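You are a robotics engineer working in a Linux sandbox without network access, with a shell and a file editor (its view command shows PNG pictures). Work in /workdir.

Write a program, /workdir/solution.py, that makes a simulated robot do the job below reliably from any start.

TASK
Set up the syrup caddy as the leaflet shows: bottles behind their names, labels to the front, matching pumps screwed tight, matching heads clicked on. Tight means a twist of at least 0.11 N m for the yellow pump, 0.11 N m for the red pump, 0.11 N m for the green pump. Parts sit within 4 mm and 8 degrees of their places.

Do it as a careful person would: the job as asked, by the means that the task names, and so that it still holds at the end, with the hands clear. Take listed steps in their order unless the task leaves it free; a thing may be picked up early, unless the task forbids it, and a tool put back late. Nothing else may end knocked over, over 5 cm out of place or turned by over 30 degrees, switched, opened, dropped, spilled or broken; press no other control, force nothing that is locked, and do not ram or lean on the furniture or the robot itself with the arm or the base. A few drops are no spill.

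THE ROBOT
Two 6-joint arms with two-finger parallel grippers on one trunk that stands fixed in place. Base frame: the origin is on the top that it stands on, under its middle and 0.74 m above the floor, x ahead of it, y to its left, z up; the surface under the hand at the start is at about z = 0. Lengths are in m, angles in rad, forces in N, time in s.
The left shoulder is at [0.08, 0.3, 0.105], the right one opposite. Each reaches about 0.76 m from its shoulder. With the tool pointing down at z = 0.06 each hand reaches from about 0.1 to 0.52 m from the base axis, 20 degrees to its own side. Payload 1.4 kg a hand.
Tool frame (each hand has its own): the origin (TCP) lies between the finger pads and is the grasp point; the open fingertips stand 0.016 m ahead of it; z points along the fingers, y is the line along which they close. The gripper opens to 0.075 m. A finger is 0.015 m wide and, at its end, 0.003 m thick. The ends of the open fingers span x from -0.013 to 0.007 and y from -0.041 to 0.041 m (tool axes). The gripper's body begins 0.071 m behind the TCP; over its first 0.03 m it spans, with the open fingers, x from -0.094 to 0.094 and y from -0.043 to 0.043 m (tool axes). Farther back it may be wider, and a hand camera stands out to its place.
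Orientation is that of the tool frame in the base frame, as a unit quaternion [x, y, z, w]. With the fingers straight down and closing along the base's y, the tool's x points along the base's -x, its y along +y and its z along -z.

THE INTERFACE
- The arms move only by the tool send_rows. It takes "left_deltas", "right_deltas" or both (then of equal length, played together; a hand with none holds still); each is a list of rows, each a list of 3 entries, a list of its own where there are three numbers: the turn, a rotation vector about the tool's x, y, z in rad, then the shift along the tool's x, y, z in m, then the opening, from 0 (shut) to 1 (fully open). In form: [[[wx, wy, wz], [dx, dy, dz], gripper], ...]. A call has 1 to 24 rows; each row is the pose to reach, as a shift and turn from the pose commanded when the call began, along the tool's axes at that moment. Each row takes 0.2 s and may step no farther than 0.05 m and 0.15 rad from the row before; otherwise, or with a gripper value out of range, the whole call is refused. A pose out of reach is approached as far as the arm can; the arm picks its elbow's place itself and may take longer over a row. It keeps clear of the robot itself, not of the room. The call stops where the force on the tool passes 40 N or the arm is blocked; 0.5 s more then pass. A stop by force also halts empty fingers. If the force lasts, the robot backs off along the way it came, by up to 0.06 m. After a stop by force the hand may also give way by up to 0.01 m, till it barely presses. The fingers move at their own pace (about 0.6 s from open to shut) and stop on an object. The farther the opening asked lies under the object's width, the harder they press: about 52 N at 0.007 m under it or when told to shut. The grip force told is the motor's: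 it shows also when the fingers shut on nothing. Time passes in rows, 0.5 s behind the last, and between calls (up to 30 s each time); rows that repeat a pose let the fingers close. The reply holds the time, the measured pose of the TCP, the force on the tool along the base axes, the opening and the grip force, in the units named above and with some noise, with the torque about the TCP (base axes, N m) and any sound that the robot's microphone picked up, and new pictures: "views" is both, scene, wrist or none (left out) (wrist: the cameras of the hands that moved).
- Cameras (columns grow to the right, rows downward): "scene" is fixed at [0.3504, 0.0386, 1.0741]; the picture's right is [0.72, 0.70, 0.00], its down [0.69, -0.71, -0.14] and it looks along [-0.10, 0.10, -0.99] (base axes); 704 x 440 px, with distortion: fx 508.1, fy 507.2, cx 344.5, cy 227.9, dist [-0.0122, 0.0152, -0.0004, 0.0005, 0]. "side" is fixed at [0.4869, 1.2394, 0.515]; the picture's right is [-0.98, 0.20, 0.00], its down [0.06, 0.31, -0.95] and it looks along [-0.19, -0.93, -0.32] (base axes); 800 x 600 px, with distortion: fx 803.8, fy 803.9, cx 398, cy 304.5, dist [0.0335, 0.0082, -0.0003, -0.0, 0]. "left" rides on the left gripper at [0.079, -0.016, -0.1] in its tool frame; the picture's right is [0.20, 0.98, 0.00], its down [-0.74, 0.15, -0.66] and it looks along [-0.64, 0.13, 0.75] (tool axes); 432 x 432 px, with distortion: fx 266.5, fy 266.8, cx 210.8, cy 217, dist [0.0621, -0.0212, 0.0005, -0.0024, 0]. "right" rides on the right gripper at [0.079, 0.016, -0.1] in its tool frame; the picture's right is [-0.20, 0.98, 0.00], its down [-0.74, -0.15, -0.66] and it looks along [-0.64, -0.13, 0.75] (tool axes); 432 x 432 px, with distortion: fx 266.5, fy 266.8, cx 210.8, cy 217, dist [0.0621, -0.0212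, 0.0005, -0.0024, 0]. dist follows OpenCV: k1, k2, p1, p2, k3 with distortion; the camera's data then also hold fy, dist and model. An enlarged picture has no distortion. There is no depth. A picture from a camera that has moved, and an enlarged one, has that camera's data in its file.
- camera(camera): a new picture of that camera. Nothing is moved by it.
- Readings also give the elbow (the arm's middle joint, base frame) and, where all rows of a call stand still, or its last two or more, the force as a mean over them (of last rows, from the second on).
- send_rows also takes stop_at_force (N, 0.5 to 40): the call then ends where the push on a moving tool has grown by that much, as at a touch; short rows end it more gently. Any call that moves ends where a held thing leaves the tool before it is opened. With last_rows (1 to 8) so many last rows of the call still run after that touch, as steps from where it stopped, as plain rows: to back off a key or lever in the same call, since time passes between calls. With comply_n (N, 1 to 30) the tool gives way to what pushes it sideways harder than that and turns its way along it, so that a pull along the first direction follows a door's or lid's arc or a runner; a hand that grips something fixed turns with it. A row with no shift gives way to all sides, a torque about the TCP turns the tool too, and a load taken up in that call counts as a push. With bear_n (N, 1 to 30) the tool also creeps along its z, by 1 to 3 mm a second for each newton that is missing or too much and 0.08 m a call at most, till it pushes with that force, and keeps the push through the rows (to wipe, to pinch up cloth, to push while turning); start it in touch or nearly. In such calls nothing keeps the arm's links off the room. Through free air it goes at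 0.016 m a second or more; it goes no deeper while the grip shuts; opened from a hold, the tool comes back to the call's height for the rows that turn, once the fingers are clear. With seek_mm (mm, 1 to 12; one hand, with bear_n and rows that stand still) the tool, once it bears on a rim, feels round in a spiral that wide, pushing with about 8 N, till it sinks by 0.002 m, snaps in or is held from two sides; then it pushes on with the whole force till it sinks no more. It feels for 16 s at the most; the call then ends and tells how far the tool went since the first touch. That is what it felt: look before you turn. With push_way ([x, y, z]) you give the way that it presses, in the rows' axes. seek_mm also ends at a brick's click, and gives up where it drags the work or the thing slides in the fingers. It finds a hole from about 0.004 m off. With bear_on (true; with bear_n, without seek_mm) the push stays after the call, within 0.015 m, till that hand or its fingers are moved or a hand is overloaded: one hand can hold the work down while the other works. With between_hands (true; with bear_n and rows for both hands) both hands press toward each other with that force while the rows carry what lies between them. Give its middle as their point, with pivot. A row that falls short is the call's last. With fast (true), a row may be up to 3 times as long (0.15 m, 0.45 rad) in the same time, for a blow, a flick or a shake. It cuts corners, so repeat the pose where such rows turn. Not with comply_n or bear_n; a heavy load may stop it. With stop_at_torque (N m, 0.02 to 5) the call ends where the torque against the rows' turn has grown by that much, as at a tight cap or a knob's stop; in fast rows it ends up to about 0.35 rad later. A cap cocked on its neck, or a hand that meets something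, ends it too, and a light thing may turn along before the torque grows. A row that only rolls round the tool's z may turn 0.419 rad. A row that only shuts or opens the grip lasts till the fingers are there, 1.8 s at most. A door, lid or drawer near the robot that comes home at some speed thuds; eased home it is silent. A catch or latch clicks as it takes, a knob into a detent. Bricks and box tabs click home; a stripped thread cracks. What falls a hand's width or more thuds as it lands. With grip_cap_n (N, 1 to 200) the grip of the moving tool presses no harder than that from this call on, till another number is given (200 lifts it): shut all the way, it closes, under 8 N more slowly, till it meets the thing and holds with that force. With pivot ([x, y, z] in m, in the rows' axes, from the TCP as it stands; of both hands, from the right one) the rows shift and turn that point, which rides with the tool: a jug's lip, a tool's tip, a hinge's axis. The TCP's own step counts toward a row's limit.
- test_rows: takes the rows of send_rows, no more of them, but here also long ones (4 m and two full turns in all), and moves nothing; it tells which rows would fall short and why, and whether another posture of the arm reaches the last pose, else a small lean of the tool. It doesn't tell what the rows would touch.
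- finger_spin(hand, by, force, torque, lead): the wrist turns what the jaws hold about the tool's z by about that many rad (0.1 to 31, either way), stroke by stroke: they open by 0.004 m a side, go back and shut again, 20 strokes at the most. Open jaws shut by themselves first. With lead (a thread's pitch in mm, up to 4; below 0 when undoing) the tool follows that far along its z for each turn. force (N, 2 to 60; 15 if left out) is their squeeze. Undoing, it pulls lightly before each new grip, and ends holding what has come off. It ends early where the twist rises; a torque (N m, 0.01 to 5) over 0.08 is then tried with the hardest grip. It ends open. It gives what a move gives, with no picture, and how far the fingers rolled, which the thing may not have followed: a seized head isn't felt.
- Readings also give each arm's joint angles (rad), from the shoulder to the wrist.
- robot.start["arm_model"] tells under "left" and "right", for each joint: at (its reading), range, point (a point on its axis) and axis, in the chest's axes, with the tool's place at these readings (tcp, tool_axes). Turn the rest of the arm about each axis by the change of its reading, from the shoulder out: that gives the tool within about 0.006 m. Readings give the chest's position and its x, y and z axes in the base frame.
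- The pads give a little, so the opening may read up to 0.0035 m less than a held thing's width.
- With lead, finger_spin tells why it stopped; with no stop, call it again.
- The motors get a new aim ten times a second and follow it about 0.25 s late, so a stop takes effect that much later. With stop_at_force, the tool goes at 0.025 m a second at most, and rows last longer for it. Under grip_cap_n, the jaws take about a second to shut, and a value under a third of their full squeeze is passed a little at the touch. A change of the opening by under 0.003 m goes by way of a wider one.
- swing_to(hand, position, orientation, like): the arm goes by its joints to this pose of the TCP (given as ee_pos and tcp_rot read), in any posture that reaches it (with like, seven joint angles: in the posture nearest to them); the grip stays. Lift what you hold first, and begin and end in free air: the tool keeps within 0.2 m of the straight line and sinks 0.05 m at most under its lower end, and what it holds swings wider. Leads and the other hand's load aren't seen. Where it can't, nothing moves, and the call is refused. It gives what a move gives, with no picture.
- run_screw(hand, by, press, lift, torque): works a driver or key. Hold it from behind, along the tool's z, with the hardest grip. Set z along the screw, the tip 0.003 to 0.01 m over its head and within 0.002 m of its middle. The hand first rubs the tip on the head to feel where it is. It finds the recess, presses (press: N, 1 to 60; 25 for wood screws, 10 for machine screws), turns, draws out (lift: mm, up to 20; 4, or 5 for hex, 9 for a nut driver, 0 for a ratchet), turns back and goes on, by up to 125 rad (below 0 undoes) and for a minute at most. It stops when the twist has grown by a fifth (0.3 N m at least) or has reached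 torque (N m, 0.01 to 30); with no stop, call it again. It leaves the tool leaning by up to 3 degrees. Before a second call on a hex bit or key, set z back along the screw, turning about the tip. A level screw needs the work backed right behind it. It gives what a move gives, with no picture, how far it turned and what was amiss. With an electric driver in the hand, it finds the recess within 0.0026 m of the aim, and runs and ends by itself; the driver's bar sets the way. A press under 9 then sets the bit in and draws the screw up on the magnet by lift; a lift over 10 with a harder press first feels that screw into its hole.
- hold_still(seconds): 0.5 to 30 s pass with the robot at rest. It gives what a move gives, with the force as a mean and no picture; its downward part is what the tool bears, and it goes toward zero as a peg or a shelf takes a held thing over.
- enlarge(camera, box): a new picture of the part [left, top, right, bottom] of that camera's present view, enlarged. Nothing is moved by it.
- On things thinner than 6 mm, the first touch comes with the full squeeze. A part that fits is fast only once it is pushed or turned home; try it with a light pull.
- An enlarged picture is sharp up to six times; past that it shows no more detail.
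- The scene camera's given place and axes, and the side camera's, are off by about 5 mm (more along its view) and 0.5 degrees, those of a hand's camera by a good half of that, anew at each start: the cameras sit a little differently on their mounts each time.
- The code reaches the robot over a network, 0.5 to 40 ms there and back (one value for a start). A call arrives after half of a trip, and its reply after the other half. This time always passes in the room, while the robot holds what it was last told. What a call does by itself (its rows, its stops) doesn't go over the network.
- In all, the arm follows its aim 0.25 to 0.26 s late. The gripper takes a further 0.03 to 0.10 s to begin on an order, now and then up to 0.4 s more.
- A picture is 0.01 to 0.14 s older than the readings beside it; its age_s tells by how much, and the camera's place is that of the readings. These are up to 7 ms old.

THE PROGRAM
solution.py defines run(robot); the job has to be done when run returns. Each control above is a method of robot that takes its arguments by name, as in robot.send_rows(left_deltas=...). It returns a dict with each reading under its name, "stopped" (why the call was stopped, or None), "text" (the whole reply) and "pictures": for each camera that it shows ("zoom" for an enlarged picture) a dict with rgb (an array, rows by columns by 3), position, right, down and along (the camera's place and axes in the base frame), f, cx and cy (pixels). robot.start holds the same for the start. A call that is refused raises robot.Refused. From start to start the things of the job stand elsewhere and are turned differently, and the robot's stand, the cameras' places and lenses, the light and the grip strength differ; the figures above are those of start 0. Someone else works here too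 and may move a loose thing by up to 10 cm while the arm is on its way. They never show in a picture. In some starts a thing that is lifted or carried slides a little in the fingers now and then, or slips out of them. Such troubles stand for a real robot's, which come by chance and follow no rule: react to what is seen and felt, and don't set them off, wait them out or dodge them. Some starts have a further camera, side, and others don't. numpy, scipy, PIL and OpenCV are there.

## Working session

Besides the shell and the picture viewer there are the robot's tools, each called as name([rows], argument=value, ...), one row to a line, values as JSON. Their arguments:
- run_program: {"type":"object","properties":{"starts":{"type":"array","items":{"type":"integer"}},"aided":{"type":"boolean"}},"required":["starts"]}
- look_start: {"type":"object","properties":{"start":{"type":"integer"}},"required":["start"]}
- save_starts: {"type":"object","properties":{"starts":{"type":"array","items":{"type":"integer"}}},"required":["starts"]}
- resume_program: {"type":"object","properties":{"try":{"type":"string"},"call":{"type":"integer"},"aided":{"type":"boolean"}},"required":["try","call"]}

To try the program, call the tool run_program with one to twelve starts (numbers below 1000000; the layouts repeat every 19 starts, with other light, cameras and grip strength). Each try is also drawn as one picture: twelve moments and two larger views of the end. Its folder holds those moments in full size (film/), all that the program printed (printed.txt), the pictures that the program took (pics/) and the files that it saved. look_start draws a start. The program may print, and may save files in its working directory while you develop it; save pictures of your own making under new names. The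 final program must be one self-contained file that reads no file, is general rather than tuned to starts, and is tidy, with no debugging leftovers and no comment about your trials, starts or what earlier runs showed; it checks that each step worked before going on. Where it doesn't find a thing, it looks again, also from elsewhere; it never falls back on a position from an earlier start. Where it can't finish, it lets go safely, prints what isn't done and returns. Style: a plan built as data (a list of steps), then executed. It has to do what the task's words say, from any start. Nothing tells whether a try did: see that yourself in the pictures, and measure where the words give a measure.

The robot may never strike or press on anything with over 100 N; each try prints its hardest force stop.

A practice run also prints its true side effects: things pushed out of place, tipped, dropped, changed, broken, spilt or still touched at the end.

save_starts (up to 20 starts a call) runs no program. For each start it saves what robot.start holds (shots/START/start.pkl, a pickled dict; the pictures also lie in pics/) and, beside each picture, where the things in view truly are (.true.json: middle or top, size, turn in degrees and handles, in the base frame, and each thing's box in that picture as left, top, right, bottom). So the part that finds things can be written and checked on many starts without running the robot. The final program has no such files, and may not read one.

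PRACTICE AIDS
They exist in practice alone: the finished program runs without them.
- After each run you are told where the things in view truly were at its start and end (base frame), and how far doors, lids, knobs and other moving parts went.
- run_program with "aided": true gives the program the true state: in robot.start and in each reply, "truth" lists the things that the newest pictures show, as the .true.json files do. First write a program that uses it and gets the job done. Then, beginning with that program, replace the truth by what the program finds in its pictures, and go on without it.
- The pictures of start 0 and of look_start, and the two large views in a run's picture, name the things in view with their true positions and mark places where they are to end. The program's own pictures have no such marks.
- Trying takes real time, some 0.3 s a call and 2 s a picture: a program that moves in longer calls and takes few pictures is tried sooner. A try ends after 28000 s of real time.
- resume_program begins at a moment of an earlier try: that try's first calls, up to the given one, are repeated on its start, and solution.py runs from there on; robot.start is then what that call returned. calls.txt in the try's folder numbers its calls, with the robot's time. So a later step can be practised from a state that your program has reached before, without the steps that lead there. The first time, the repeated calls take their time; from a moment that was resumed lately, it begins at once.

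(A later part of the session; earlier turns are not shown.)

```bash
cd /workdir/dev; cat src/60_world.py src/65_survey.py
```

```text
# ---------------------------------------------------------------- the table as the robot knows it

MET = 0.45
ENOUGH_POINTS = 10
MARGIN = 0.018
TALLEST = 0.16
MIDDLE = np.array([0.28, 0.0, 0.0])
PARKED = np.array([(heading, *fold, 0, 0) for heading in np.linspace(-2.4, 2.4, 25)
                   for fold in ((-0.65, 1.45, 1.4), (-0.5, 1.35, 1.4), (-0.1, 1.0, 1.4))])

SEATS = {'bottle': spread(1.5, 0.5, 0.4, 2), 'pump': spread(0.6, 1.5, 1.5, 0.01), 'head': spread(0.6, 1.5, 2, 3)}
ON_TABLE = spread(2.5, 0.2, 0.2, 3)


def drift(thing):
    """How a thing may have shifted unnoticed: in the fingers, on its seat or on the table."""
    if isinstance(thing.parent, Arm):
        rolls = {'bottle': (0.6, 4, 0.6), 'pump': (1.5, 5, 1.5), 'head': (2, 5, 5)}[thing.kind]
        pads = lever(thing.local[:3, 3])
        return pads @ np.diag(np.r_[np.array([2.5, 0.3, 3]) * MM, np.array(rolls) * DEG] ** 2) @ pads.T
    return 2 * (ON_TABLE if thing.parent is None and thing.kind != 'pump' else SEATS[thing.kind])


def centrality(spots):
    return np.exp(-(norm(spots - MIDDLE, axis=1) / 0.28) ** 2)


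class World:
    """The arms, the cameras and the things, and the ways to look at them and to get about between them."""

    def __init__(self, robot):
        self.robot, self.belief, self.things = robot, Belief(), {}
        self.arms = [Arm(robot, hand, self.belief) for hand in SHOULDERS]
        self.scene = Body(View(robot.start['pictures']['scene']).told)
        self.belief.reset(self.scene, spread(5, 8, 0.7, 0.6))
        self.fixtures = [Thing('post', local=np.eye(4)), Thing('pole', local=pose(rot(1, -19.2 * DEG), (-0.01, 0, 0.12)))]
        self.random, self.trained, self.done = np.random.default_rng(1), set(), set()
        self.slots, self.plates, self.faces = {}, np.full((2, 3), -1), {}

    def add(self, thing, covariance, parent=None):
        """Take up a thing that was found; what was known of it before no longer counts."""
        known = self.things.setdefault(thing.name, thing)
        self.belief.put(known, parent, thing.at if parent is None else inv(parent.at) @ thing.at, covariance)
        self.forget(known)
        return known

    def forget(self, thing):
        self.done = {(act, name) for act, name in self.done if name != thing.name}
        self.faces[thing.name] = np.full(4, np.nan)

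    def lose(self, thing):
        self.belief.put(thing, None, thing.at, ON_TABLE)
        self.forget(thing)
        del self.things[thing.name]

    def turn_frame(self, thing, angle):
        """Call another side of a symmetric thing its front; nothing moves by it."""
        turn = pose(rot(2, angle))
        thing.local = thing.local @ turn
        for other in self.things.values():
            if other.parent is thing:
                other.local = turn.T @ other.local

    def beside(self, thing):
        """The things that neither are this one nor ride on it."""
        return [other for other in self.things.values() if other is not thing and not other.rides_on(thing)]

    def need(self, name):
        if name not in self.things:
            raise Trouble(f'the {name} has not been found')
        return self.things[name]

    def load_of(self, arm):
        return next((thing for thing in self.things.values() if thing.parent is arm), None)

    def nearest_arm(self, thing):
        return min(self.arms, key=lambda arm: norm(thing.at[:2, 3] - arm.home[:2, 3]))

    def robot_parts(self, but=None):
        return self.fixtures + [part for arm in self.arms if arm is not but for part in arm.links() + [arm.foot]]

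    def room(self, arm, opening, without=(), **more):
        things = [thing for thing in self.things.values() if thing not in without and not thing.rides_on(arm)]
        if 'leaflet' in self.things:
            things.append(Thing('wall', local=level(self.things['leaflet'].at)))
        return Room(arm, things + self.robot_parts(arm), opening, **more)

    def ground(self, step=0.03):
        """Points of the table within the arms' reach and before the leaflet."""
        spots = np.mgrid[-0.06:0.67:step, -0.57:0.58:step, 0:1].reshape(3, -1).T
        if 'leaflet' in self.things:
            spots = spots[place(inv(level(self.things['leaflet'].at)), spots)[:, 1] < 0]
        gaps = norm(spots[:, None, :2] - [arm.home[:2, 3] for arm in self.arms], axis=-1).min(1)
        return spots[(gaps > 0.05) & (gaps < 0.6)]

    def free_spots(self, thing, later):
        """Places on the table, amid the things and the arms' feet, with room around them now and later."""
        standing = [other for world in (self, later) for other in world.things.values() if other.name != thing.name]
        planes = ConvexHull([body.at[:2, 3] for body in standing + [arm.parent for arm in self.arms]]).equations
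        spots = np.mgrid[0:0.6:0.035, -0.6:0.6:0.035, 0:1].reshape(3, -1).T
        spots = spots[(spots[:, :2] @ planes[:, :2].T + planes[:, 2]).max(1) < 0.05]
        for arm in self.arms:
            spots = spots[norm(spots[:, :2] - arm.home[:2, 3], axis=1) > 0.14]
        for other in standing + self.fixtures:
            for solid in other.solids():
                spots = spots[solid.distance(place(inv(other.at), spots + 0.01 * UP)) > 0.055]
        return spots

    def travel(self, arm, goal, opening, floor=0.0):
        """Take the empty hand to a posture."""
        if abs(goal - arm.q).max() > 0.01 or opening != arm.asked:
            room = self.room(arm, max(opening, arm.gap), floor=floor)
            unsure = np.sqrt(np.linalg.eigvalsh(self.belief.doubt([arm])[:3, :3]).max())
            for margin in (min(MARGIN + unsure, 0.04), MARGIN, MARGIN / 3):
                path = joint_path(room, arm.q, goal, margin)
                if path is not None:
                    break
            else:
                raise Trouble('there is no clear way for the hand')
            arm.asked = opening
            arm.follow(path)

    def park(self, arm, spots=None):
        """Fold the arm up where it leaves most of the table, or of these spots, open from above and to the scene camera."""
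        if arm.parked and spots is None:
            return
        spots = self.ground() if spots is None else spots
        postures = PARKED[self.room(arm, FULL_OPENING).clearance(PARKED) > 0.04]
        central = centrality(spots)
        costs = [np.average(hidden(self.scene.at[:3, 3], spots, links) + 0.3 * hidden(10 * UP, spots, links), weights=central)
                 for links in map(arm.links, postures)] + 0.008 * norm(postures - arm.q, axis=1)
        self.travel(arm, postures[np.argmin(costs)], FULL_OPENING, np.clip(arm.at[2, 3] - 0.04, 0, TALLEST))
        arm.parked = True

    def make_ready(self, arm):
        """Park the other arm and, the first time, learn this arm's errors from a few looks in different postures."""
        for other in self.arms:
            if other is not arm:
                self.park(other)
        if arm in self.trained:
            return
        marks = sorted((self.need('caddy'), self.need('stand')), key=lambda mark: norm(mark.at[:2, 3] - arm.home[:2, 3]))
        sightings = looks = 0
        for near, mark, turn in product((0.22, 0.3), marks, (0.0, 1.2, -1.2, 0.6, -0.6)):
            top = mark.solids()[0]
            points = place(mark.at, top.centre + top.half * [[-0.8, 0, 1.1], [0, 0, 1.1], [0.8, 0, 1.1]])
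            posture = self.viewpoint(arm, points, near=near, far=near + 0.08, turn=turn) if sightings < 3 and looks < 6 else None
            if posture is not None:
                self.travel(arm, posture, FULL_OPENING)
                sightings += mark in self.look(arm, focus=place(arm.at, np.array([[0, -0.045, 0.02], [0, 0.045, -0.02]])))
                looks += 1
        if sightings < 2:
            arm.forget_errors()
            raise Trouble(f'the {arm.hand} hand does not find its bearings')
        self.trained.add(arm)

    def view(self, name):
        return View(self.robot.camera(camera=name)['pictures'][name])

    def enlarge(self, name, view, camera, points, most):
        """An enlarged view around these points, if that gains anything."""
        pixels = np.clip(view.pixels(camera, points), 0, view.size)
        share = np.clip((np.ptp(pixels, axis=0) / view.size).max() * 1.15 + 0.04, 1 / most, 1)
        if share > 0.75:
            return []
        size = share * view.size
        corner = np.clip((pixels.min(0) + pixels.max(0) - size) / 2, 0, view.size - size)
        box = np.r_[corner, corner + size].round().astype(int).tolist()
        return [View(self.robot.enlarge(camera=name, box=box)['pictures']['zoom'])]

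    def observe(self, eye, views, things, blockers, reach):
        """Fit the things to the views and learn from those that are where they were thought to be."""
        things = list(things)
        while things:
            others = [thing for thing in self.things.values() if thing not in things] + blockers
            fit = Fit(views, eye.at, things, self.belief.doubt([eye, *things]), others, reach)
            met = [thing for thing in things if fit.support[thing.name] >= MET]
            if met == things:
                self.belief.learn([eye, *things], fit.nudges, fit.covariance)
                break
            things = met
        return things

    def track(self, eye, views, thing, blockers, reach):
        """Like observe, for a thing that may have shifted; it is taken to have done so only if that fits clearly better."""
        others, doubt = [other for other in self.things.values() if other is not thing] + blockers, self.belief.doubt([eye, thing])
        still = Fit(views, eye.at, [thing], doubt, others, reach)
        wider, apart = doubt.copy(), np.c_[-lever(thing.at[:3, 3] - eye.at[:3, 3]), np.eye(6)]
        wider[6:, 6:] += thing.effect() @ drift(thing) @ thing.effect().T
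        view = sharpest_view(views, eye.at, place(thing.at, thing.solids()[0].middle[None])[0])
        guesses = likely_poses(view, eye.at, thing, others, [thing.at], apart @ wider @ apart.T)
        fine = view.span(eye.at, thing.at, 0.0012)
        shifted = [Fit(views, eye.at, [thing], wider, others, fine, guess) for guess in guesses]
        fit = max([still] + shifted, key=lambda fit: fit.merit + 0.07 * (fit is still))
        if fit.support[thing.name] < MET:
            return []
        if fit is not still:
            self.belief.loosen(thing, drift(thing))
        self.belief.learn([eye, thing], fit.nudges, fit.covariance)
        return [thing]

    def in_view(self, eye, view, things, blockers):
        """Those things of which the view should show enough."""
        seen, camera = [], eye.at
        for thing in things:
            if (thing.at[:3, 3] - camera[:3, 3]) @ camera[:3, 2] > 0.03:
                others = [other for other in self.things.values() if other is not thing] + blockers
                points = thing.outline(camera[:3, 3], 0.003, others)[0]
                if view.inside(view.pixels(camera, points), 4).sum() >= ENOUGH_POINTS:
                    seen.append(thing)
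        return seen

    def look(self, arm, watched=(), focus=None):
        """Look with a hand's camera, closer at the focus points; gives the things that were seen in their places."""
        view = self.view(arm.hand)
        blockers = self.robot_parts(arm)
        parts = [thing for thing in self.things.values() if thing.kind != 'leaflet']
        for thing in parts:
            self.belief.loosen(thing, spread(0.1, 0.05, 0.03, 0.05) * (6 if thing.parent is arm else 1))
        things = self.in_view(arm.camera, view, parts, blockers + [arm.fingers])
        standing = [thing for thing in things if not thing.rides_on(arm)]
        unsure = np.sqrt(np.linalg.eigvalsh(self.belief.doubt([arm.camera])[3:, 3:]).max())
        if standing and unsure > 0.9 * DEG:
            reach = min(4 * unsure, 0.16)
            camera = aim_camera(view, arm.camera.at, standing, blockers + [arm.fingers], reach, 0.7 * reach)
            self.belief.turn(arm.camera, twist(arm.camera.at, camera)[3:], np.mean([t.at[:3, 3] for t in standing], 0))
        views = [view] + (self.enlarge(arm.hand, view, arm.camera.at, focus, 3) if focus is not None else [])
        seen = self.observe(arm.camera, views, [t for t in things if t not in watched] + [arm.fingers], blockers, 0.05)
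        for thing in watched:
            seen += self.track(arm.camera, views, thing, blockers + [arm.fingers], 0.05)
        for thing in seen:
            others = [other for other in self.things.values() if other is not thing] + blockers + [arm.fingers]
            if thing.kind == 'bottle' and thing.parent is not arm:
                scores = [label_score(views, arm.camera.at, thing, face, others) for face in range(4)]
                self.faces[thing.name] = np.fmax(self.faces[thing.name], scores)
            elif thing.kind == 'caddy':
                plates = np.array([plate_colours(views, arm.camera.at, thing, side, others) for side in range(2)])
                self.plates = np.where(plates < 0, self.plates, plates)
        return seen

    def viewpoint(self, arm, points, normals=None, near=0.16, far=0.26, turn=None):
        """A clear posture, not far from the present one, whose camera sees many of these points (facing it)."""
        count, middle = 1500, points.mean(0)
        heading = np.arctan2(*(middle - arm.home[:3, 3])[1::-1])
        yaws = heading + (self.random.uniform(-2.0, 2.0, count) if turn is None else turn + self.random.normal(0, 0.2, count))
        tools = tool_pose(np.zeros(3), yaws, self.random.uniform(-10, 45, count) * DEG)
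        tipped = rot(2, heading) @ rot(1, -self.random.uniform(0, 30, count) * DEG) @ rot(2, -heading)
        tools = pose(tipped) @ tools
        rays = unit(self.random.normal([-0.33, 0, 0.94], [0.08, 0.15, 0], (count, 3)))
        target = arm.camera.local[:3, 3] + rays * self.random.uniform(near, far, (count, 1))
        tools[:, :3, 3] = middle - np.einsum('nij,nj->ni', tools[:, :3, :3], target)
        q = arm.joints(tools)
        eyes = (tools @ arm.camera.local)[:, :3, 3]
        facing = np.ones((count, len(points))) if normals is None else \
            np.clip(((unit(eyes[:, None] - points) * normals).sum(-1) - 0.2) / 0.25, 0, 1)
        effort = 0.1 * norm(np.nan_to_num(q - arm.q) * [2, 1, 1, 1, 1, 0.4], axis=1)
        order = np.argsort(effort - facing.mean(1))
        order = order[slack(q[order]) > 0.04][:300]
        order = order[self.room(arm, FULL_OPENING).clearance(q[order]) > 0.03][:40]
        if not len(order):
            return None
        things = list(self.things.values()) + self.fixtures
        shares = np.array([(facing[k] * ~hidden(eyes[k], points, things, 0.0)).mean() for k in order])
        best = (shares - effort[order]).argmax()
        return q[order[best]] if shares[best] > 0 else None


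# ---------------------------------------------------------------- finding the things

NAMES = ['leaflet', 'caddy', 'stand'] + [f'{colour} {kind}' for kind in ('bottle', 'pump', 'head') for colour in COLOURS[::-1]]
FOUND = 0.52
FARTHEST_MOVED = 0.15
UNPLACED = spread(200, 0.2, 0.2, 30)
# How the table is swept for a kind of thing: the step (m), the turn (degrees) and the turn after which it looks the same.
SWEEPS = {'leaflet': (0.02, 6, 360), 'caddy': (0.012, 6, 180), 'stand': (0.008, 6, 180), 'bottle': (0.008, 18, 90),
          'head': (0.005, 24, 360)}


def scene_view(world):
    """The scene camera's picture, made sharper from enlarged parts."""
    view, parts = world.view('scene'), []
    reach = view.pixels(world.scene.at, world.ground())
    for cell in np.ndindex(3, 3):
        low, high = view.size * cell // 3, view.size * np.add(cell, 1) // 3
        if ((reach >= low) & (reach < high)).all(1).any():
            parts.append(View(world.robot.enlarge(camera='scene', box=np.r_[low, high].tolist())['pictures']['zoom']))
    return view.patched(parts, 3)


def perches(world, thing):
    """The places on other things where this one may be found, as those things and poses on them."""
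    places = {'bottle': [('caddy', shift(x * SLOT_PITCH, 0, SLOT_FLOOR)) for x in (-1, 0, 1)],
              'pump': [('stand', shift(x * STAND_PITCH, 0, STAND_HEIGHT)) for x in (-1, 0, 1)]
              + [(f'{thing.colour} bottle', shift(0, 0, PUMP_LOOSE))],
              'head': [(f'{thing.colour} pump', upright(HEAD_SEAT * UP, yaw * DEG)) for yaw in range(0, 360, 30)]}
    return [(world.things[name], local) for name, local in places.get(thing.kind, []) if name in world.things]


def table_poses(world, view, camera, thing, blockers):
    """Rough poses on the table in which the view may show the thing, and how far they may be off."""
    step, turn, period = SWEEPS[thing.kind]
    spots = world.ground(step)
    spots = spots[view.inside(view.pixels(camera, spots), -0.05 * view.f)]
    if thing.name in world.things:
        spots = spots[norm(spots[:, :2] - thing.at[:2, 3], axis=1) < FARTHEST_MOVED]
    for other in world.beside(thing):
        for solid in other.solids():
            spots = spots[solid.distance(place(inv(other.at), spots + 0.002 * UP)) > 0.005]
    if not len(spots):
        return [], None
    stances = upright(np.zeros(3), np.arange(0, period, turn) * DEG) @ pose(rot(0, -LEAFLET_LEAN * (thing.kind == 'leaflet')))
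    mask = open_pixels(view, camera, blockers + [other for other in world.beside(thing) if other.kind != 'leaflet'])
    method = sweep_print if thing.kind == 'leaflet' else sweep
    return method(view, camera, thing, spots, stances, step, mask, 10), spread(0.8 * step / MM, 0.2, 0.2, 0.6 * turn)


def sightings(world, view, camera, thing, blockers):
    """Where the view may show the thing: how well it fits there, its pose and what it stands on."""
    groups = [(base, [base.at @ local], 2 * SEATS[thing.kind] + spread(0, 0, 0, 10 * (thing.kind == 'head')))
              for base, local in perches(world, thing)]
    if thing.kind in SWEEPS:
        groups.append((None, *table_poses(world, view, camera, thing, blockers)))
    eye, others, ground = camera[:3, 3], world.beside(thing) + blockers, world.ground()
    ground = ground[view.shows(camera, ground, others)]
    for base, starts, doubt in [group for group in groups if group[1] and len(ground)]:
        table = np.median(logs(view.smooth[view.nearest(view.pixels(camera, ground))]), 0)
        for at in likely_poses(view, camera, thing, others, starts, doubt, min(len(starts), 6)):
            fit = Fit([view], camera, [thing.moved(at)], block_diag(1e-10 * np.eye(6), doubt), others, view.span(camera, at, 0.003))
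            found = fit.things[0]
            shown = view.shows(camera, found.outline(eye, 0.003)[0], others).mean()
            if shown > 0.3 and (not thing.colour or has_colour(view, camera, found, others, table)):
                yield fit.merit - 0.25 * max(0.8 - shown, 0), found.at, base


def search(world, eye, view, name, blockers):
    """Look for a thing all over the view, and take it up where it is found."""
    thing = world.things.get(name) or Thing(*name.split()[::-1], local=np.eye(4))
    merit, at, base = max(sightings(world, view, eye.at, thing, blockers), key=lambda found: found[0], default=(0, None, None))
    say('   search', name, round(merit, 2), base and base.name, None if at is None else (at[:3, 3] * 1000).round())
    if merit < FOUND:
        return
    if name in world.things and thing.kind in ('caddy', 'stand'):
        world.belief.put(thing, None, upright(at[:3, 3], yaw_of(thing.at) + wrap(yaw_of(at) - yaw_of(thing.at), np.pi)), UNPLACED)
    else:
        thing = world.add(thing.moved(at), UNPLACED if base is None else 2 * SEATS[thing.kind], base)
    if base is None:
        world.observe(eye, [view], [thing], blockers, view.span(eye.at, at, 0.003))
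        world.belief.loosen(thing, ON_TABLE if thing.colour else 0.5 * ON_TABLE)


def out_of_place(world, eye, view, blockers):
    """The things that the view should show and doesn't."""
    things = world.in_view(eye, view, [thing for thing in world.things.values() if thing.kind != 'leaflet'], blockers)
    missed = []
    for thing in things:
        others = [other for other in world.things.values() if other is not thing] + blockers
        doubt = world.belief.doubt([eye, thing]) + block_diag(np.zeros((6, 6)), spread(1.5, 0.3, 0.3, 2))
        if view.shows(eye.at, thing.outline(eye.at[:3, 3], 0.003)[0], others).mean() > 0.4:
            fit = Fit([view], eye.at, [thing], doubt, others, view.span(eye.at, thing.at, 0.006))
            if fit.support[thing.name] < 0.9 * MET:
                say('   out of place', thing.name, round(fit.support[thing.name], 2))
                missed.append(thing)
    return missed


def take_stock(world, eye, view, blockers, unseen):
    """Search the view for what is missing; gives the spots that remain unseen, or none if nothing is missing now."""
    for name in NAMES:
        if name not in world.things:
            search(world, eye, view, name, blockers)
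    around = unseen[:, None] + 0.025 * np.array([[1, 0, 0.4], [-1, 0, 0.4], [0, 1, 0.4], [0, -1, 0.4]])
    shown = view.shows(eye.at, around.reshape(-1, 3), list(world.things.values()) + blockers).reshape(-1, 4).all(1)
    return unseen[~shown & (len(world.things) < len(NAMES))]


def survey(world):
    """Check where things are and find those that are missing: from above, with the arms aside, then with the hands."""
    for arm in world.arms:
        world.park(arm)
    view = scene_view(world)
    search(world, world.scene, view, 'leaflet', world.robot_parts())
    for thing in out_of_place(world, world.scene, view, world.robot_parts()):
        if thing.kind in ('caddy', 'stand'):
            search(world, world.scene, view, thing.name, world.robot_parts())
    for thing in out_of_place(world, world.scene, view, world.robot_parts()):
        if thing.colour and not any(other.parent is thing for other in world.things.values()):
            world.lose(thing)
    unseen = take_stock(world, world.scene, view, world.robot_parts(), world.ground())
    if len(unseen):
        covered = unseen[~hidden(world.scene.at[:3, 3], unseen, list(world.things.values()) + world.fixtures)]
        for arm in world.arms if len(covered) else []:
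            world.park(arm, covered)
        unseen = take_stock(world, world.scene, scene_view(world), world.robot_parts(), unseen)
    for _ in range(10):
        if not len(unseen):
            break
        apart = norm(unseen[:, None] - unseen, axis=-1) < 0.1
        patch = apart[(apart @ centrality(unseen)).argmax()]
        arm = min(world.arms, key=lambda arm: norm((unseen[patch].mean(0) - arm.home[:3, 3])[:2] + 0.1 * world.random.normal(size=2)))
        posture, unseen = world.viewpoint(arm, unseen[patch] + 0.01 * UP, near=0.28, far=0.4), unseen[~patch]
        if posture is not None:
            world.make_ready(arm)
            world.travel(arm, posture, FULL_OPENING)
            world.look(arm)
            unseen = take_stock(world, arm.camera, world.view(arm.hand), world.robot_parts(arm) + [arm.fingers], unseen)
```

```bash
cd /workdir/dev; cat src/70_grasps.py src/90_plan.py; cat r2.py harness.py log.py
```

```text
# ---------------------------------------------------------------- choosing how to take and to set down

def grasp_set(yaws, tilts, height, depth):
    """Tool poses in a thing's frame that hold it at that height, so far beyond the TCP, and what each costs."""
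    yaws, tilts = (np.ravel(grid) * DEG for grid in np.meshgrid(yaws, tilts))
    return tool_pose(height * UP, yaws, tilts) @ shift(0, 0, -depth), 0.6 * abs(tilts) + 0.8 * abs(wrap(yaws, np.pi / 2))


class Handling:
    """How a kind of thing is held: its grasps, further ones to get it out of a corner, and the heights that go with them."""

    def __init__(self, usual, cramped, width, opening, hover, lift, drop):
        self.grasps, self.costs = usual
        self.any_grasps, self.any_costs = np.vstack([usual[0], cramped[0]]), np.r_[usual[1], cramped[1] + 1.5]
        self.width, self.opening, self.hover, self.lift, self.drop = width, opening, hover, lift, drop


HANDLING = {
    'bottle': Handling(grasp_set(range(0, 360, 90), range(-20, 41, 10), 0.078, 0.0),
                       grasp_set(range(0, 360, 90), range(-35, 61, 5), 0.078, 0.006),
                       width=0.05, opening=0.068, hover=0.075, lift=0.015, drop=0.04),
    'pump': Handling(grasp_set([0], range(10, 51, 5), 0.0135, 0.008), grasp_set([0], [0, 55], 0.0135, 0.008),
                     width=0.0346, opening=0.052, hover=0.04, lift=0.104, drop=0.112),
    'head': Handling(grasp_set([55, 66, 78, 90, 102, 114, 125, -108, -90, -72], [-35, -25, -15, -7, 0, 8, 14, 20, 30, 40], 0.0125, 0.008),
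                     grasp_set(np.r_[48:133:6, -132:-47:6], range(-38, 49, 3), 0.0125, 0.0135),
                     width=0.024, opening=0.044, hover=0.04, lift=0.015, drop=0.018),
}
COLLAR_GRASPS = grasp_set([0], [0, 8, 16, 24], 0.0118, 0.008)[0]


def spun(at, step=15):
    """A round thing's pose in all its turns."""
    return at @ pose(rot(2, np.arange(0, 360, step) * DEG))


def rate(world, arm, thing, grasps, poses, height):
    """The cost of each grasp with the thing at each pose and up to that height over it; infinite if it can't be."""
    room = world.room(arm, HANDLING[thing.kind].opening, without=[thing])
    tools = (poses[None] @ grasps[:, None]).reshape(-1, 4, 4)
    lifts = np.r_[0, np.linspace(0.006, height, int(height / 0.04) + 2)]
    q = arm.joints(raised(tools[:, None], lifts))
    spare = slack(q).min(1)
    gaps, able = np.full(len(tools), FAR), spare > 0.035
    for k, lift in enumerate(lifts):
        gaps[able] = np.minimum(gaps[able], room.clearance(q[able, k]) + 0.006 * (lift == 0))
        able &= gaps > 0.0055
    above = arm.joints(raised(tools[able], HANDLING[thing.kind].hover))
    able[able] = (slack(above) <= 0) | (room.clearance(above) > 0.0055)
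    costs = 2 * (1 - np.minimum(gaps / 0.016, 1)) ** 2 + (1 - np.clip(spare / 0.2, 0, 1)) ** 2 \
        + 0.1 * abs(q[:, 0, 5]) + 0.5 * abs(q[:, 0, 4])
    return np.where(able, costs, np.inf).reshape(len(grasps), len(poses))


class Move:
    """One arm takes the thing from source to target with one grasp."""

    def __init__(self, arm, grasp, source, target, lift, drop, cost):
        self.arm, self.grasp, self.source, self.target = arm, grasp, source, target
        self.lift, self.drop, self.cost = lift, drop, cost


def approach(arm, tool, height):
    """Postures from the tool's pose straight up to that height."""
    return arm.eased(raised(tool, np.linspace(0, height, int(height / 0.004) + 2)))


def workable(world, thing, move):
    """Whether the hand gets down to the thing, and the thing from there to its target."""
    arm, handling, hold = move.arm, HANDLING[thing.kind], inv(move.grasp)
    room = world.room(arm, handling.opening, without=[thing])
    for at in (move.source, move.target):
        way = approach(arm, at @ move.grasp, handling.hover)
        if room.clearance(way[2:]).min() < 0.004 or not arm.allows(way[0]):
            return False
    room = world.room(arm, handling.width, without=[thing], load=thing, hold=hold)
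    ends = raised(move.source, move.lift), raised(move.target, move.drop)
    return load_path(room, thing, hold, *ends, MARGIN / 2, 120) is not None


def direct_move(world, thing, sources, targets, lift, drop):
    """The best move from one of the sources to one of the targets, or None."""
    handling, moves = HANDLING[thing.kind], []
    for arm in world.arms:
        setting = rate(world, arm, thing, handling.grasps, targets, drop)
        able = np.isfinite(setting.min(1))
        taking = rate(world, arm, thing, handling.grasps[able], sources, lift)
        far = 4 * norm(targets[0, :2, 3] - arm.home[:2, 3])
        for grasp, cost, take, put in zip(handling.grasps[able], handling.costs[able], taking, setting[able]):
            moves.append(Move(arm, grasp, sources[take.argmin()], targets[put.argmin()], lift, drop,
                              take.min() + put.min() + cost + far))
    return first_workable(world, thing, moves)


def first_workable(world, thing, moves):
    moves = sorted((move for move in moves if np.isfinite(move.cost)), key=lambda move: move.cost + 0.1 * world.random.random())
    return next((move for move in moves[:6] if workable(world, thing, move)), None)


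def detour(world, thing, sources, targets, lift, drop, later=None):
    """The best move to a free spot from which the target can be reached, now or in a later world; or None."""
    handling, later = HANDLING[thing.kind], later or world
    spots = world.free_spots(thing, later)
    poses = (pose(p=spots)[:, None] @ spun(np.eye(4), 30)).reshape(-1, 4, 4)
    onward, moves = np.full(len(poses), np.inf), []
    for arm in world.arms:
        ending = rate(later, arm, thing, handling.grasps, targets, drop).min(1) + handling.costs
        ending += 4 * norm(targets[0, :2, 3] - arm.home[:2, 3])
        for k in [k for k in np.argsort(ending)[:4] if np.isfinite(ending[k])]:
            onward = np.minimum(onward, ending[k] + rate(later, arm, thing, handling.grasps[[k]], poses, handling.lift)[0])
    onward += 1.5 * norm(poses[:, :2, 3] - sources[0, :2, 3], axis=1)
    best = np.argsort(onward)[:min(160, np.isfinite(onward).sum())]
    for arm in world.arms if len(best) else []:
        taking = rate(world, arm, thing, handling.any_grasps, sources, lift)
        starting, taken = taking.min(1) + 0.5 * handling.any_costs, sources[taking.argmin(1)]
        ranked = np.argsort(starting)[:min(60, np.isfinite(starting).sum())]
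        for k in islice((k for k in ranked if arm.allows(arm.joints(taken[k] @ handling.any_grasps[k]))), 12):
            costs = starting[k] + rate(world, arm, thing, handling.any_grasps[[k]], poses[best], handling.lift)[0] + onward[best]
            moves.append(Move(arm, handling.any_grasps[k], taken[k], poses[best[costs.argmin()]], lift, handling.lift, costs.min()))
    return first_workable(world, thing, moves)


# ---------------------------------------------------------------- the plan

# Steps run in the order of their stages; after names the act and the thing that have to be done first.
Step = namedtuple('Step', 'stage words act name after')
PLAN = [
    Step(0, 'raise the hands', raise_hands, None, None),
    Step(1, 'find everything', find_everything, None, None),
    Step(2, 'read the names on the caddy', read_names, 'caddy', None),
    *[Step(3, f'get the {c} head within reach', free_head, f'{c} head', (read_names, 'caddy')) for c in COLOURS],
    *[Step(4, f'stand the {c} bottle behind its name', stand_bottle, f'{c} bottle', (read_names, 'caddy')) for c in COLOURS],
    *[step for c in COLOURS for step in (
        Step(5, f'put the {c} pump into its bottle', insert_pump, f'{c} pump', (stand_bottle, f'{c} bottle')),
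        Step(5, f'screw the {c} pump tight', screw_pump, f'{c} pump', (insert_pump, f'{c} pump')))],
    *[Step(6, f'click the {c} head on', click_head, f'{c} head', (screw_pump, f'{c} pump')) for c in COLOURS],
    Step(7, 'look the caddy over', check_caddy, None, None),
]
TRIES = 4


def recover(world):
    """Empty and park the hands, then see anew where everything is."""
    for act in [lambda arm=arm: free_hand(world, arm) for arm in world.arms] + [lambda: survey(world)]:
        try:
            act()
        except (Trouble, world.robot.Refused) as trouble:
            print(f'While clearing up: {trouble}.')


def execute(world):
    tries = Counter()
    while True:
        ready = [step for step in PLAN if (step.act, step.name) not in world.done and tries[step] < TRIES
                 and (step.after is None or step.after in world.done)]
        if not ready:
            break
        step = min(ready, key=lambda step: (step.stage, tries[step]))
        tries[step] += 1
        say('STEP', step.words, len(world.robot.L))
        try:
            step.act(world, step.name)
            world.done.add((step.act, step.name))
        except (Trouble, world.robot.Refused) as trouble:
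            print(f'Could not {step.words}: {trouble}.', len(world.robot.L))
            say('TROUBLE', trouble)
            recover(world)
    for arm in world.arms:
        world.park(arm)
    left = [step.words for step in PLAN if (step.act, step.name) not in world.done and step.act is not free_head]
    print('Not done: ' + '; '.join(left) + '.' if left else 'The caddy is set up.')
import traceback,re
LINES=[]
def say(*a): LINES.append(' '.join(str(x) for x in a))
def ab(n): return ''.join(w[0] for w in n.split())
_look=World.look;_fit=Fit.__init__;FITS=[]
def fit_(s,*a,**k): _fit(s,*a,**k);FITS.append(s)
Fit.__init__=fit_
def look_(W,arm,watched=(),focus=None):
    c=arm.at;n=len(W.robot.L);FITS.clear();was=[t.local for t in watched];s=_look(W,arm,watched,focus);tr=truth_things(W.robot.L[n][2].get('truth') or [])
    w=[]
    for t,b in zip(watched,was):
        f=[f for f in FITS if list(f.support)==[t.name]]
        w.append('%s[%s] d%s'%(ab(t.name),' '.join('%.2f'%x.merit for x in f),sh(twist(b,t.local)))+(' e%s'%sh(twist(tr[t.name].at,t.at))[[0,1,2,5]] if t.name in tr else ''))
    say('  #%d'%(len(W.robot.L)-1),sh(twist(c,arm.at))[:3],' '.join('%s%.0f'%(ab(n),100*v) for n,v in FITS[0].support.items()),'|',' '.join(w));return s
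World.look=look_
def run(robot):
    R=Log(robot);W=World(R)
    try: execute(W)
    except Exception: print(traceback.format_exc()[-600:])
    finally:
        tr=truth_things(robot.camera(camera='scene').get('truth') or [])
        if 'caddy' in tr:
            c=inv(tr['caddy'].at);say('END',' '.join('%s%s'%(ab(n),sh(twist(np.eye(4),c@t.at))[[0,1,2,5]]) for n,t in tr.items() if t.colour))
        R.save();open('say.txt','w').write(re.sub(r'(?<=\[) +| +(?= )|(?<=\d)\.(?=[ \]])','','\n'.join(LINES)))
def truth_things(tr):
    out={}
    for t in tr:
        n=t['name'];c=np.array(t['centre'],float);y=t['yaw']*DEG
        col=[v for k,v in dict(vanilla='yellow',cherry='red',mint='green',yellow='yellow',red='red',green='green').items() if k in n]
        col=col[0] if col else None
        kind=n.split()[-1]
        if kind not in('leaflet','caddy','bottle','pump','head','stand'): continue
        if kind=='leaflet': T=upright(c,y)@pose(rot(0,-30*DEG),(0,-.093,-c[2]))
        else: T=upright(c,y)@shift({'caddy':(0,0,-.018),'bottle':(0,0,-.062),'pump':(0,0,.023),'head':(0,.012,-.011),'stand':(0,0,-.056)}[kind])
        th=Thing(kind,col,T);th.tilt=t.get('tilt');out[th.name]=th
    return out
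def sh(t): return np.r_[t[:3]*1000,t[3:]/DEG].round(1)
def seed(W,tr):
    for t in truth_things(tr).values(): W.add(t,spread(2,0.3,0.2,1.5) if t.kind!='pump' else spread(2,.6,1,.01))
class Fake:
    def __init__(s,st): s.start=st
import pickle,numpy as np
np.set_printoptions(precision=2,suppress=True,linewidth=170)
class Log:
    def __init__(s,robot): s.r=robot;s.L=[('start',{},s.strip(robot.start))];s.Refused=robot.Refused;s.start=robot.start;s.n=0;s.tag=None
    def strip(s,r):
        import cv2
        r=dict(r)
        r['pictures']={c:{k:(cv2.imencode('.png',v)[1].tobytes() if k=='rgb' else v) for k,v in p.items()} for c,p in r.get('pictures',{}).items()}
        return r
    def __getattr__(s,n):
        def f(**k):
            r=getattr(s.r,n)(**k);s.L.append((n,dict(k,tag=s.tag),s.strip(r)));return r
        return f
    def save(s): pickle.dump(s.L,open('log.pkl','wb'))
def load(run):
    import cv2,glob
    L=pickle.load(open(glob.glob(f'/workdir/runs/{run}*/log.pkl')[0],'rb'))
    for n,k,r in L:
        for p in r['pictures'].values(): p['rgb']=cv2.imdecode(np.frombuffer(p['rgb'],np.uint8),1)
    return L
```

```bash
cd /workdir/dev; cat src/80_job.py
```

```text
# ---------------------------------------------------------------- taking, carrying and setting down

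def corners(thing):
    return place(thing.at, np.vstack([solid.points for solid in thing.solids()]))


def seat(world, thing):
    """What the thing belongs on, and its pose there."""
    caddy = world.need('caddy')
    if thing.kind == 'bottle':
        return caddy, shift(world.slots[thing.colour], 0, SLOT_FLOOR)
    if thing.kind == 'pump':
        return world.need(f'{thing.colour} bottle'), shift(0, 0, PUMP_LOOSE)
    pump = world.need(f'{thing.colour} pump')
    return pump, upright(HEAD_SEAT * UP, yaw_of(caddy.at) - yaw_of(pump.at))


def seat_pose(world, thing):
    base, local = seat(world, thing)
    return level(base.at @ local)


def errand(world, thing):
    """The poses in which the thing may be taken and set on its seat, and the heights that free it from both."""
    handling = HANDLING[thing.kind]
    sources, targets = (spun(at) if thing.kind == 'pump' else at[None] for at in (level(thing.at), seat_pose(world, thing)))
    return sources, targets, handling.lift if thing.at[2, 3] < 0.004 or thing.kind == 'pump' else handling.drop, handling.drop


def holds(arm, thing):
    return -0.0045 < arm.gap - HANDLING[thing.kind].width < 0.002


def see(world, arm, things, focus=None):
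    """Look at these things with the hand's camera; they have to be near where they were thought to be."""
    for _ in range(2):
        seen = world.look(arm, things, np.vstack([corners(thing) for thing in things]) if focus is None else focus)
        missed = [thing for thing in things if thing not in seen]
        if not missed:
            return
        for thing in missed:
            world.belief.loosen(thing, 4 * drift(thing))
    for thing in missed:
        if thing.colour and thing.parent is None:
            world.lose(thing)
    raise Trouble(f'the {missed[0].name} is not where it was thought to be')


def take(world, thing, move):
    """Grasp the thing and lift it clear of what it stood on."""
    arm, handling = move.arm, HANDLING[thing.kind]
    world.make_ready(arm)
    grasp = inv(thing.at) @ move.source @ move.grasp
    world.travel(arm, approach(arm, thing.at @ grasp, handling.hover)[-1], handling.opening)
    see(world, arm, [thing])
    way_down = approach(arm, thing.at @ grasp, handling.hover)[::-1]
    if world.room(arm, handling.opening, without=[thing]).clearance(way_down[:-2]).min() < 0.002:
        raise Trouble(f'the hand does not get down to the {thing.name}')
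    arm.follow(way_down[:-2], 0.02)
    see(world, arm, [thing])
    arm.settle(thing.at @ grasp, 0.0012)
    between_pads = twist(np.eye(4), inv(arm.at) @ thing.at @ grasp) * [1, 0, 1, 0, 1, 0]
    arm.grip(0.0, grip_cap_n=200)
    if not holds(arm, thing):
        raise Trouble(f'the fingers missed the {thing.name}')
    thing.origin = level(thing.at @ grasp @ inv(move.grasp)), move.lift
    world.belief.put(thing, arm, nudge(np.eye(4), between_pads) @ inv(move.grasp), spread(0.6, 0.6, 0.6, 0.6))
    arm.follow(arm.joints(raised(arm.at, np.linspace(0, move.lift, 12))), 0.015)
    see(world, arm, [thing])


def carry(world, arm, thing, goal):
    """Take the held thing to a pose in free air."""
    room = world.room(arm, arm.gap, load=thing, hold=thing.local)
    for margin in (MARGIN, MARGIN / 2, MARGIN / 4):
        path = load_path(room, thing, thing.local, thing.at, goal, margin)
        if path is not None:
            return arm.follow(path, 0.025)
    raise Trouble(f'there is no clear way for the {thing.name}')


def lower(arm, thing, goal, force=0.0):
    """Move the held thing straight to a pose; tells how far it stayed above it."""
    path = arm.joints(between(thing.at, goal, 0.004) @ inv(thing.local))
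    if slack(path).min() < 0:
        raise Trouble(f'the arm does not reach with the {thing.name}')
    arm.follow(np.vstack([path, arm.straining(path[-1], force)]), 0.008, free=False)
    return thing.at[2, 3] - goal[2, 3]


def feel_way(arm, thing, goal, radius, wag):
    """Let the held thing, resting on a rim, circle and wag about its goal so that it finds the way down."""
    turns = np.linspace(0, 6 * np.pi, 60)
    width = np.minimum(turns / turns[-1] * 1.5, (turns[-1] - turns) / 1.5).clip(0, 1)
    circles = np.c_[radius * np.cos(turns), radius * np.sin(turns), np.zeros((60, 3)), wag * np.sin(1.7 * turns)]
    arm.follow(arm.joints(nudge(goal, circles * width[:, None]) @ inv(thing.local)), 0.6 * radius, free=False)
    say('   feel', thing.name, round(1000 * (thing.at[2, 3] - goal[2, 3]), 1))
    return thing.at[2, 3] - goal[2, 3]


def let_go(world, arm, thing, base, local, covariance):
    handling = HANDLING[thing.kind]
    arm.grip(handling.opening)
    world.belief.put(thing, base, local, covariance)
    world.belief.loosen(world.things['caddy'], spread(0.7, 0, 0, 0.3))
    arm.follow(approach(arm, arm.at, handling.hover), 0.02)


def set_down(world, arm, thing, spot, drop):
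    """Leave the held thing on a free place."""
    carry(world, arm, thing, raised(spot, drop))
    world.look(arm, [thing], corners(thing))
    lower(arm, thing, raised(spot, -0.0015))
    let_go(world, arm, thing, None, spot, drift(thing.moved(spot)))


def shift_aside(world, thing, move):
    take(world, thing, move)
    set_down(world, move.arm, thing, move.target, move.drop)
    see(world, move.arm, [thing])


def choose(world, find_move):
    """A move from that function, found with the arms out of each other's way and with its arm's errors known."""
    move = find_move()
    if not move and not all(arm.parked for arm in world.arms):
        for arm in world.arms:
            world.park(arm)
        move = find_move()
    while move and move.arm not in world.trained:
        world.make_ready(move.arm)
        move = choose(world, find_move)
    return move


def bring(world, thing):
    """Get the thing into a hand and over its seat, setting it down on the way if the grasp has to change."""
    for _ in range(3):
        move = choose(world, lambda: direct_move(world, thing, *errand(world, thing)))
        if move:
            take(world, thing, move)
            carry(world, move.arm, thing, raised(move.target, move.drop))
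            return move.arm
        move = choose(world, lambda: detour(world, thing, *errand(world, thing)))
        if not move:
            break
        shift_aside(world, thing, move)
    raise Trouble(f'no hand can take the {thing.name} to its place')


def line_up(world, arm, thing, height, within, focus=None):
    """Bring the held thing exactly over its seat, watching both; gives a function for the poses over that seat."""
    def over(gap):
        at = raised(seat_pose(world, thing), gap)
        return upright(at[:3, 3], yaw_of(thing.at)) if thing.kind == 'pump' else at

    for _ in range(4):
        see(world, arm, [thing, seat(world, thing)[0]], focus)
        miss = twist(thing.at, over(height))
        if slack(arm.joints(over(height) @ inv(thing.local))) < 0:
            raise Trouble(f'the arm does not reach with the {thing.name}')
        arm.settle(over(height), within, thing)
        if norm(miss[:3]) < 0.0025 and norm(miss[3:]) < 1.5 * DEG:
            break
    return over


def inspect(world, thing, points, normals):
    """Look at these points on a thing's sides with the hand that gets the best view of them."""
    for arm in sorted(world.arms, key=lambda arm: arm is not world.nearest_arm(thing)):
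        for far in (0.26, 0.36):
            posture = world.viewpoint(arm, points, normals, far=far)
            if posture is not None:
                world.make_ready(arm)
                world.travel(arm, posture, FULL_OPENING)
                return see(world, arm, [thing])
    raise Trouble(f'no hand gets a view of the {thing.name}')


def free_hand(world, arm):
    """Put back what the hand holds, or leave it on what lies below, and raise the hand."""
    thing = world.load_of(arm)
    if thing and arm.gap > 0.004:
        spot, lift = thing.origin
        try:
            room = world.room(arm, arm.gap, load=thing, hold=thing.local)
            way_up = arm.joints(raised(arm.at, np.linspace(0, HANDLING[thing.kind].drop, 30)))
            way_up = way_up[:(slack(np.vstack([way_up, HIGHEST])) > 0).argmin()]
            if len(way_up):
                arm.follow(way_up[:np.minimum(room.clearance(way_up), 0.006).argmax() + 1], 0.01)
            return set_down(world, arm, thing, spot, lift)
        except Trouble:
            if thing.parent is arm:
                try:
                    arm.follow(approach(arm, arm.at, min(-corners(thing)[:, 2].min(), 0) - 0.002), 0.005, False, stop_at_force=5)
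                except Trouble:
                    pass
    if thing and thing.parent is arm:
        world.lose(thing)
    if arm.asked < arm.gap - 0.002:
        arm.grip(min(arm.gap + 0.018, FULL_OPENING))
    if arm.at[2, 3] < 0.2:
        arm.follow(approach(arm, arm.at, 0.05), 0.02)


# ---------------------------------------------------------------- the steps of the job

THREAD_PITCH = 0.003
RUNNING_TWIST = 0.13
FINAL_TWIST = 0.22
WRIST_FRICTION = 0.06
NOTCH = 7.5 * DEG


def raise_hands(world, _):
    """Draw both hands up from among the things, sidestepping where the leaflet stands over them."""
    search(world, world.scene, world.view('scene'), 'leaflet', world.robot_parts())
    along = np.linspace(0, 1, 25)[:, None]
    steps = [np.zeros(3)] + [rot(2, way) @ [length, 0, 0] for length in (0.04, 0.08, 0.12) for way in np.arange(12) * np.pi / 6]
    for arm in world.arms:
        room = world.room(arm, arm.gap)
        ways = [arm.eased(pose(p=along * step + along ** late * 0.08 * UP) @ arm.at) for step in steps for late in (1, 4)]
        gaps = np.minimum([room.clearance(way) for way in ways], 0.03)
        merits = gaps.mean(1) + 3 * np.minimum(gaps - gaps[:, :1], 0).min(1) - 0.00006 * np.arange(len(ways))
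        arm.follow(ways[merits.argmax()], 0.02)


def find_everything(world, _):
    survey(world)
    for name in NAMES:
        world.need(name)


def read_names(world, name):
    """Learn from the caddy's plates which side is its front, and which bottle belongs where."""
    caddy = world.need(name)
    world.plates[:] = -1
    world.make_ready(world.nearest_arm(caddy))
    for _ in range(5):
        for side, hues in enumerate(world.plates):
            orders = [order for order in permutations(range(3)) if ((hues == order) | (hues < 0)).all()]
            if len(orders) == 1:
                world.turn_frame(caddy, side * np.pi)
                world.slots = {COLOURS[hue]: (k - 1) * SLOT_PITCH for k, hue in enumerate(orders[0])}
                return
        sides = [side for side in range(2) if (world.plates[side] == len(COLOURS)).sum() < 2] or [0, 1]
        frames = caddy.at @ pose(rot(2, np.array(sides) * np.pi))
        points = place(frames, np.array([[x, -0.042, 0.021] for x in (-SLOT_PITCH, 0, SLOT_PITCH)]))
        inspect(world, caddy, points.reshape(-1, 3), np.repeat(-frames[:, :3, 1], 3, 0))
    raise Trouble('the names on the caddy could not be read')


def find_label(world, bottle, by_sight):
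    """Turn the bottle's frame so that its front is the label: the face that shows it, or the last one left."""
    for _ in range(6):
        scores = world.faces[bottle.name]
        left = np.flatnonzero(~(scores < BLANK))
        if (scores > LABELLED).any() or len(left) == 1 and not by_sight:
            face = left[np.nan_to_num(scores[left]).argmax()]
            world.faces[bottle.name] = np.roll(scores, -face)
            return world.turn_frame(bottle, face * np.pi / 2)
        if not len(left):
            scores[:], left = np.nan, np.arange(4)
        frames = bottle.at @ pose(rot(2, left * np.pi / 2))
        points = place(frames, np.array([[x, -0.027, z] for x in (-0.012, 0.012) for z in (0.034, 0.072)]))
        inspect(world, bottle, points.reshape(-1, 3), np.repeat(-frames[:, :3, 1], 4, 0))
    raise Trouble(f'the label of the {bottle.name} could not be found')


def filled(world):
    """The world as it will be with the bottles and pumps in the caddy."""
    later = copy.copy(world)
    later.things = {thing.name: thing.moved(thing.at) for thing in world.things.values()}
    for thing in [later.need(f'{colour} {kind}') for kind in ('bottle', 'pump') for colour in COLOURS]:
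        thing.local = seat_pose(later, thing)
    return later


def free_head(world, name):
    """Move a head to open ground if the filled caddy would keep the hands from it."""
    head, later = world.need(name), filled(world)
    if not direct_move(later, later.things[name], *errand(later, head)):
        move = choose(world, lambda: detour(world, head, *errand(filled(world), head), filled(world)))
        if not move:
            raise Trouble(f'no hand can take the {name}')
        shift_aside(world, head, move)


def seated(world, thing, within=0.004):
    base, local = seat(world, thing)
    miss = twist(local, thing.local)
    return thing.parent is base and norm(miss[:3]) < within and norm(miss[3:5]) < 7 * DEG and (abs(miss[5]) < 7 * DEG or thing.kind == 'pump')


def check_seated(world, thing):
    if not seated(world, thing):
        raise Trouble(f'the {thing.name} does not sit right')


def stand_bottle(world, name):
    bottle = world.need(name)
    find_label(world, bottle, False)
    if not seated(world, bottle):
        arm = bring(world, bottle)
        for _ in range(3):
            over = line_up(world, arm, bottle, 0.034, 0.0006, corners(bottle))
            entered = lower(arm, bottle, over(0.018)) < 0.005 or feel_way(arm, bottle, over(0.021), 0.004, 5 * DEG) < 0.0035
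            if entered and lower(arm, bottle, over(-0.002)) < 0.007:
                break
            lower(arm, bottle, over(0.038))
        else:
            raise Trouble(f'the {name} does not go into its pocket')
        let_go(world, arm, bottle, *seat(world, bottle), SEATS['bottle'])
        see(world, arm, [bottle])
    find_label(world, bottle, True)
    check_seated(world, bottle)


def insert_pump(world, name):
    pump = world.need(name)
    if pump.parent is seat(world, pump)[0]:
        return
    arm = bring(world, pump)
    over = line_up(world, arm, pump, 0.106, 0.0012)
    if lower(arm, pump, over(0.04)) > 0.006:
        raise Trouble(f'the {name} does not go into the neck')
    for _ in range(3):
        see(world, arm, [pump])
        arm.settle(over(0.03), 0.0008, pump)
        if lower(arm, pump, over(-0.002)) < 0.006 or feel_way(arm, pump, over(0.001), 0.003, 0) < 0.003:
            break
        lower(arm, pump, over(0.034))
    else:
        raise Trouble(f'the {name} does not come down on the neck')
    let_go(world, arm, pump, *seat(world, pump), SEATS['pump'])
    see(world, arm, [pump])


def stroke_for(world, pump):
    """The arm and the grasp that turn the collar farthest, and the grasp's headings from first to last."""
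    strokes = []
    for arm in world.arms:
        x, y, _ = pump.at[:3, 3] - arm.home[:3, 3]
        headings = np.arctan2(y, x) + np.arange(105, -106, -7.5) * DEG
        costs = rate(world, arm, pump, COLLAR_GRASPS, upright(pump.at[:3, 3] - 0.005 * UP, headings), 0.012)
        for k, able in enumerate(np.isfinite(costs)):
            runs = np.split(np.arange(len(able)), np.flatnonzero(np.diff(able)) + 1)
            strokes += [(len(run) - 4 * k - 20 * np.hypot(x, y), arm, COLLAR_GRASPS[k], headings[run])
                        for run in runs if able[run[0]] and len(run) > 4]
    if not strokes:
        raise Trouble(f'no hand can turn the {pump.name}')
    return max(strokes, key=lambda stroke: stroke[0])[1:]


def screw_pump(world, name):
    """Turn the collar stroke by stroke, until it is down and resists the final twist."""
    pump, handling = world.need(name), HANDLING['pump']
    arm, grasp, headings = stroke_for(world, pump)
    first, span = headings[0], np.ptp(headings)

    def tools(turned):
        return raised(upright(pump.at[:3, 3], first - turned) @ grasp, -turned * THREAD_PITCH / (2 * np.pi))

    def resists(start, end, step, torque):
        """Turn clockwise through this part of the stroke; tells whether the collar resisted with that twist."""
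        path = [arm.straining(q, 2.0) for q in arm.joints(tools(np.linspace(start, end, 30)[1:]))]
        try:
            arm.follow(np.array(path), step, False, stop_at_torque=torque)
        except Trouble:
            if 'torque' not in (arm.reply['stopped'] or ''):
                raise
            return True
        return arm.reply[f'{arm.hand}_wrist_torque'][2] > torque + WRIST_FRICTION

    world.make_ready(arm)
    world.travel(arm, approach(arm, tools(0.0), handling.hover)[-1], handling.opening)
    see(world, arm, [pump])
    arm.follow(approach(arm, tools(0.0), handling.hover)[::-1], 0.02)
    resisted, tight = False, False
    for _ in range(int(7 * np.pi / span) + 3):
        world.belief.loosen(pump, spread(0.3, 1.0, 0.7, 0))
        see(world, arm, [pump])
        arm.settle(tools(0.0), 0.0008)
        last = resisted or pump.local[2, 3] < PUMP_TIGHT + 0.0008
        arm.grip(0.0, grip_cap_n=200 if last else 20)
        if not holds(arm, pump):
            raise Trouble(f'the fingers missed the {name}')
        if last:
            resisted = any(resists(start, start + NOTCH, 0.007, FINAL_TWIST) for start in np.arange(0, span - NOTCH / 2, NOTCH))
        else:
            resisted = resists(0, span, 0.018, RUNNING_TWIST)
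        turned = (first - yaw_of(arm.at @ inv(grasp)) + 0.5) % (2 * np.pi) - 0.5
        say('   stroke', last, resisted, round(turned / DEG), round(pump.local[2, 3] * 1000, 1), round(lean_of(-arm.at) / DEG), arm.reply['stopped'] and 'stop', arm.reply[f'{arm.hand}_wrist_torque'][2])
        tight = last and resisted
        arm.grip(handling.opening, grip_cap_n=200)
        if not tight:
            arm.follow(arm.joints(tools(np.linspace(turned, 0, 30))), 0.02)
        pump.local[2, 3] = max(pump.local[2, 3] - turned * THREAD_PITCH / (2 * np.pi), PUMP_TIGHT)
        if tight:
            break
    world.belief.loosen(pump, spread(0.3, 1.0, 0.7, 0))
    see(world, arm, [pump])
    arm.follow(approach(arm, arm.at, handling.hover), 0.02)
    if not tight or pump.local[2, 3] > PUMP_TIGHT + 0.002:
        raise Trouble(f'the {name} does not screw down tight')


def click_head(world, name):
    head = world.need(name)
    pump = seat(world, head)[0]
    if head.parent is pump:
        around = place(head.at, np.array([[0.013, 0, 0], [0, 0.013, 0], [-0.013, 0, 0], [0, -0.013, 0]]))
        inspect(world, head, around, unit(around - head.at[:3, 3]))
        if seated(world, head, 0.0018):
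            return
    arm = bring(world, head)
    for force in (14, 18, 22):
        top = corners(pump)[corners(pump)[:, 2] > pump.at[2, 3] - 0.001]
        over = line_up(world, arm, head, 0.014, 0.0004, np.vstack([corners(head), top]))
        lower(arm, head, over(0.007))
        gap = lower(arm, head, over(0.0), force)
        say('   press', round(gap * 1000, 1), arm.heard)
        snapped = 'snap' in arm.heard
        lower(arm, head, over(0.0))
        if snapped:
            break
        lower(arm, head, over(0.016))
    else:
        raise Trouble(f'the {name} does not click on')
    let_go(world, arm, head, *seat(world, head), SEATS['head'])
    see(world, arm, [head])
    check_seated(world, head)


def check_caddy(world, _):
    """Look the finished caddy over from above; what has come loose is taken off the list of things done."""
    survey(world)
    for colour in COLOURS:
        for kind in ('bottle', 'pump', 'head'):
            world.need(f'{colour} {kind}')
```

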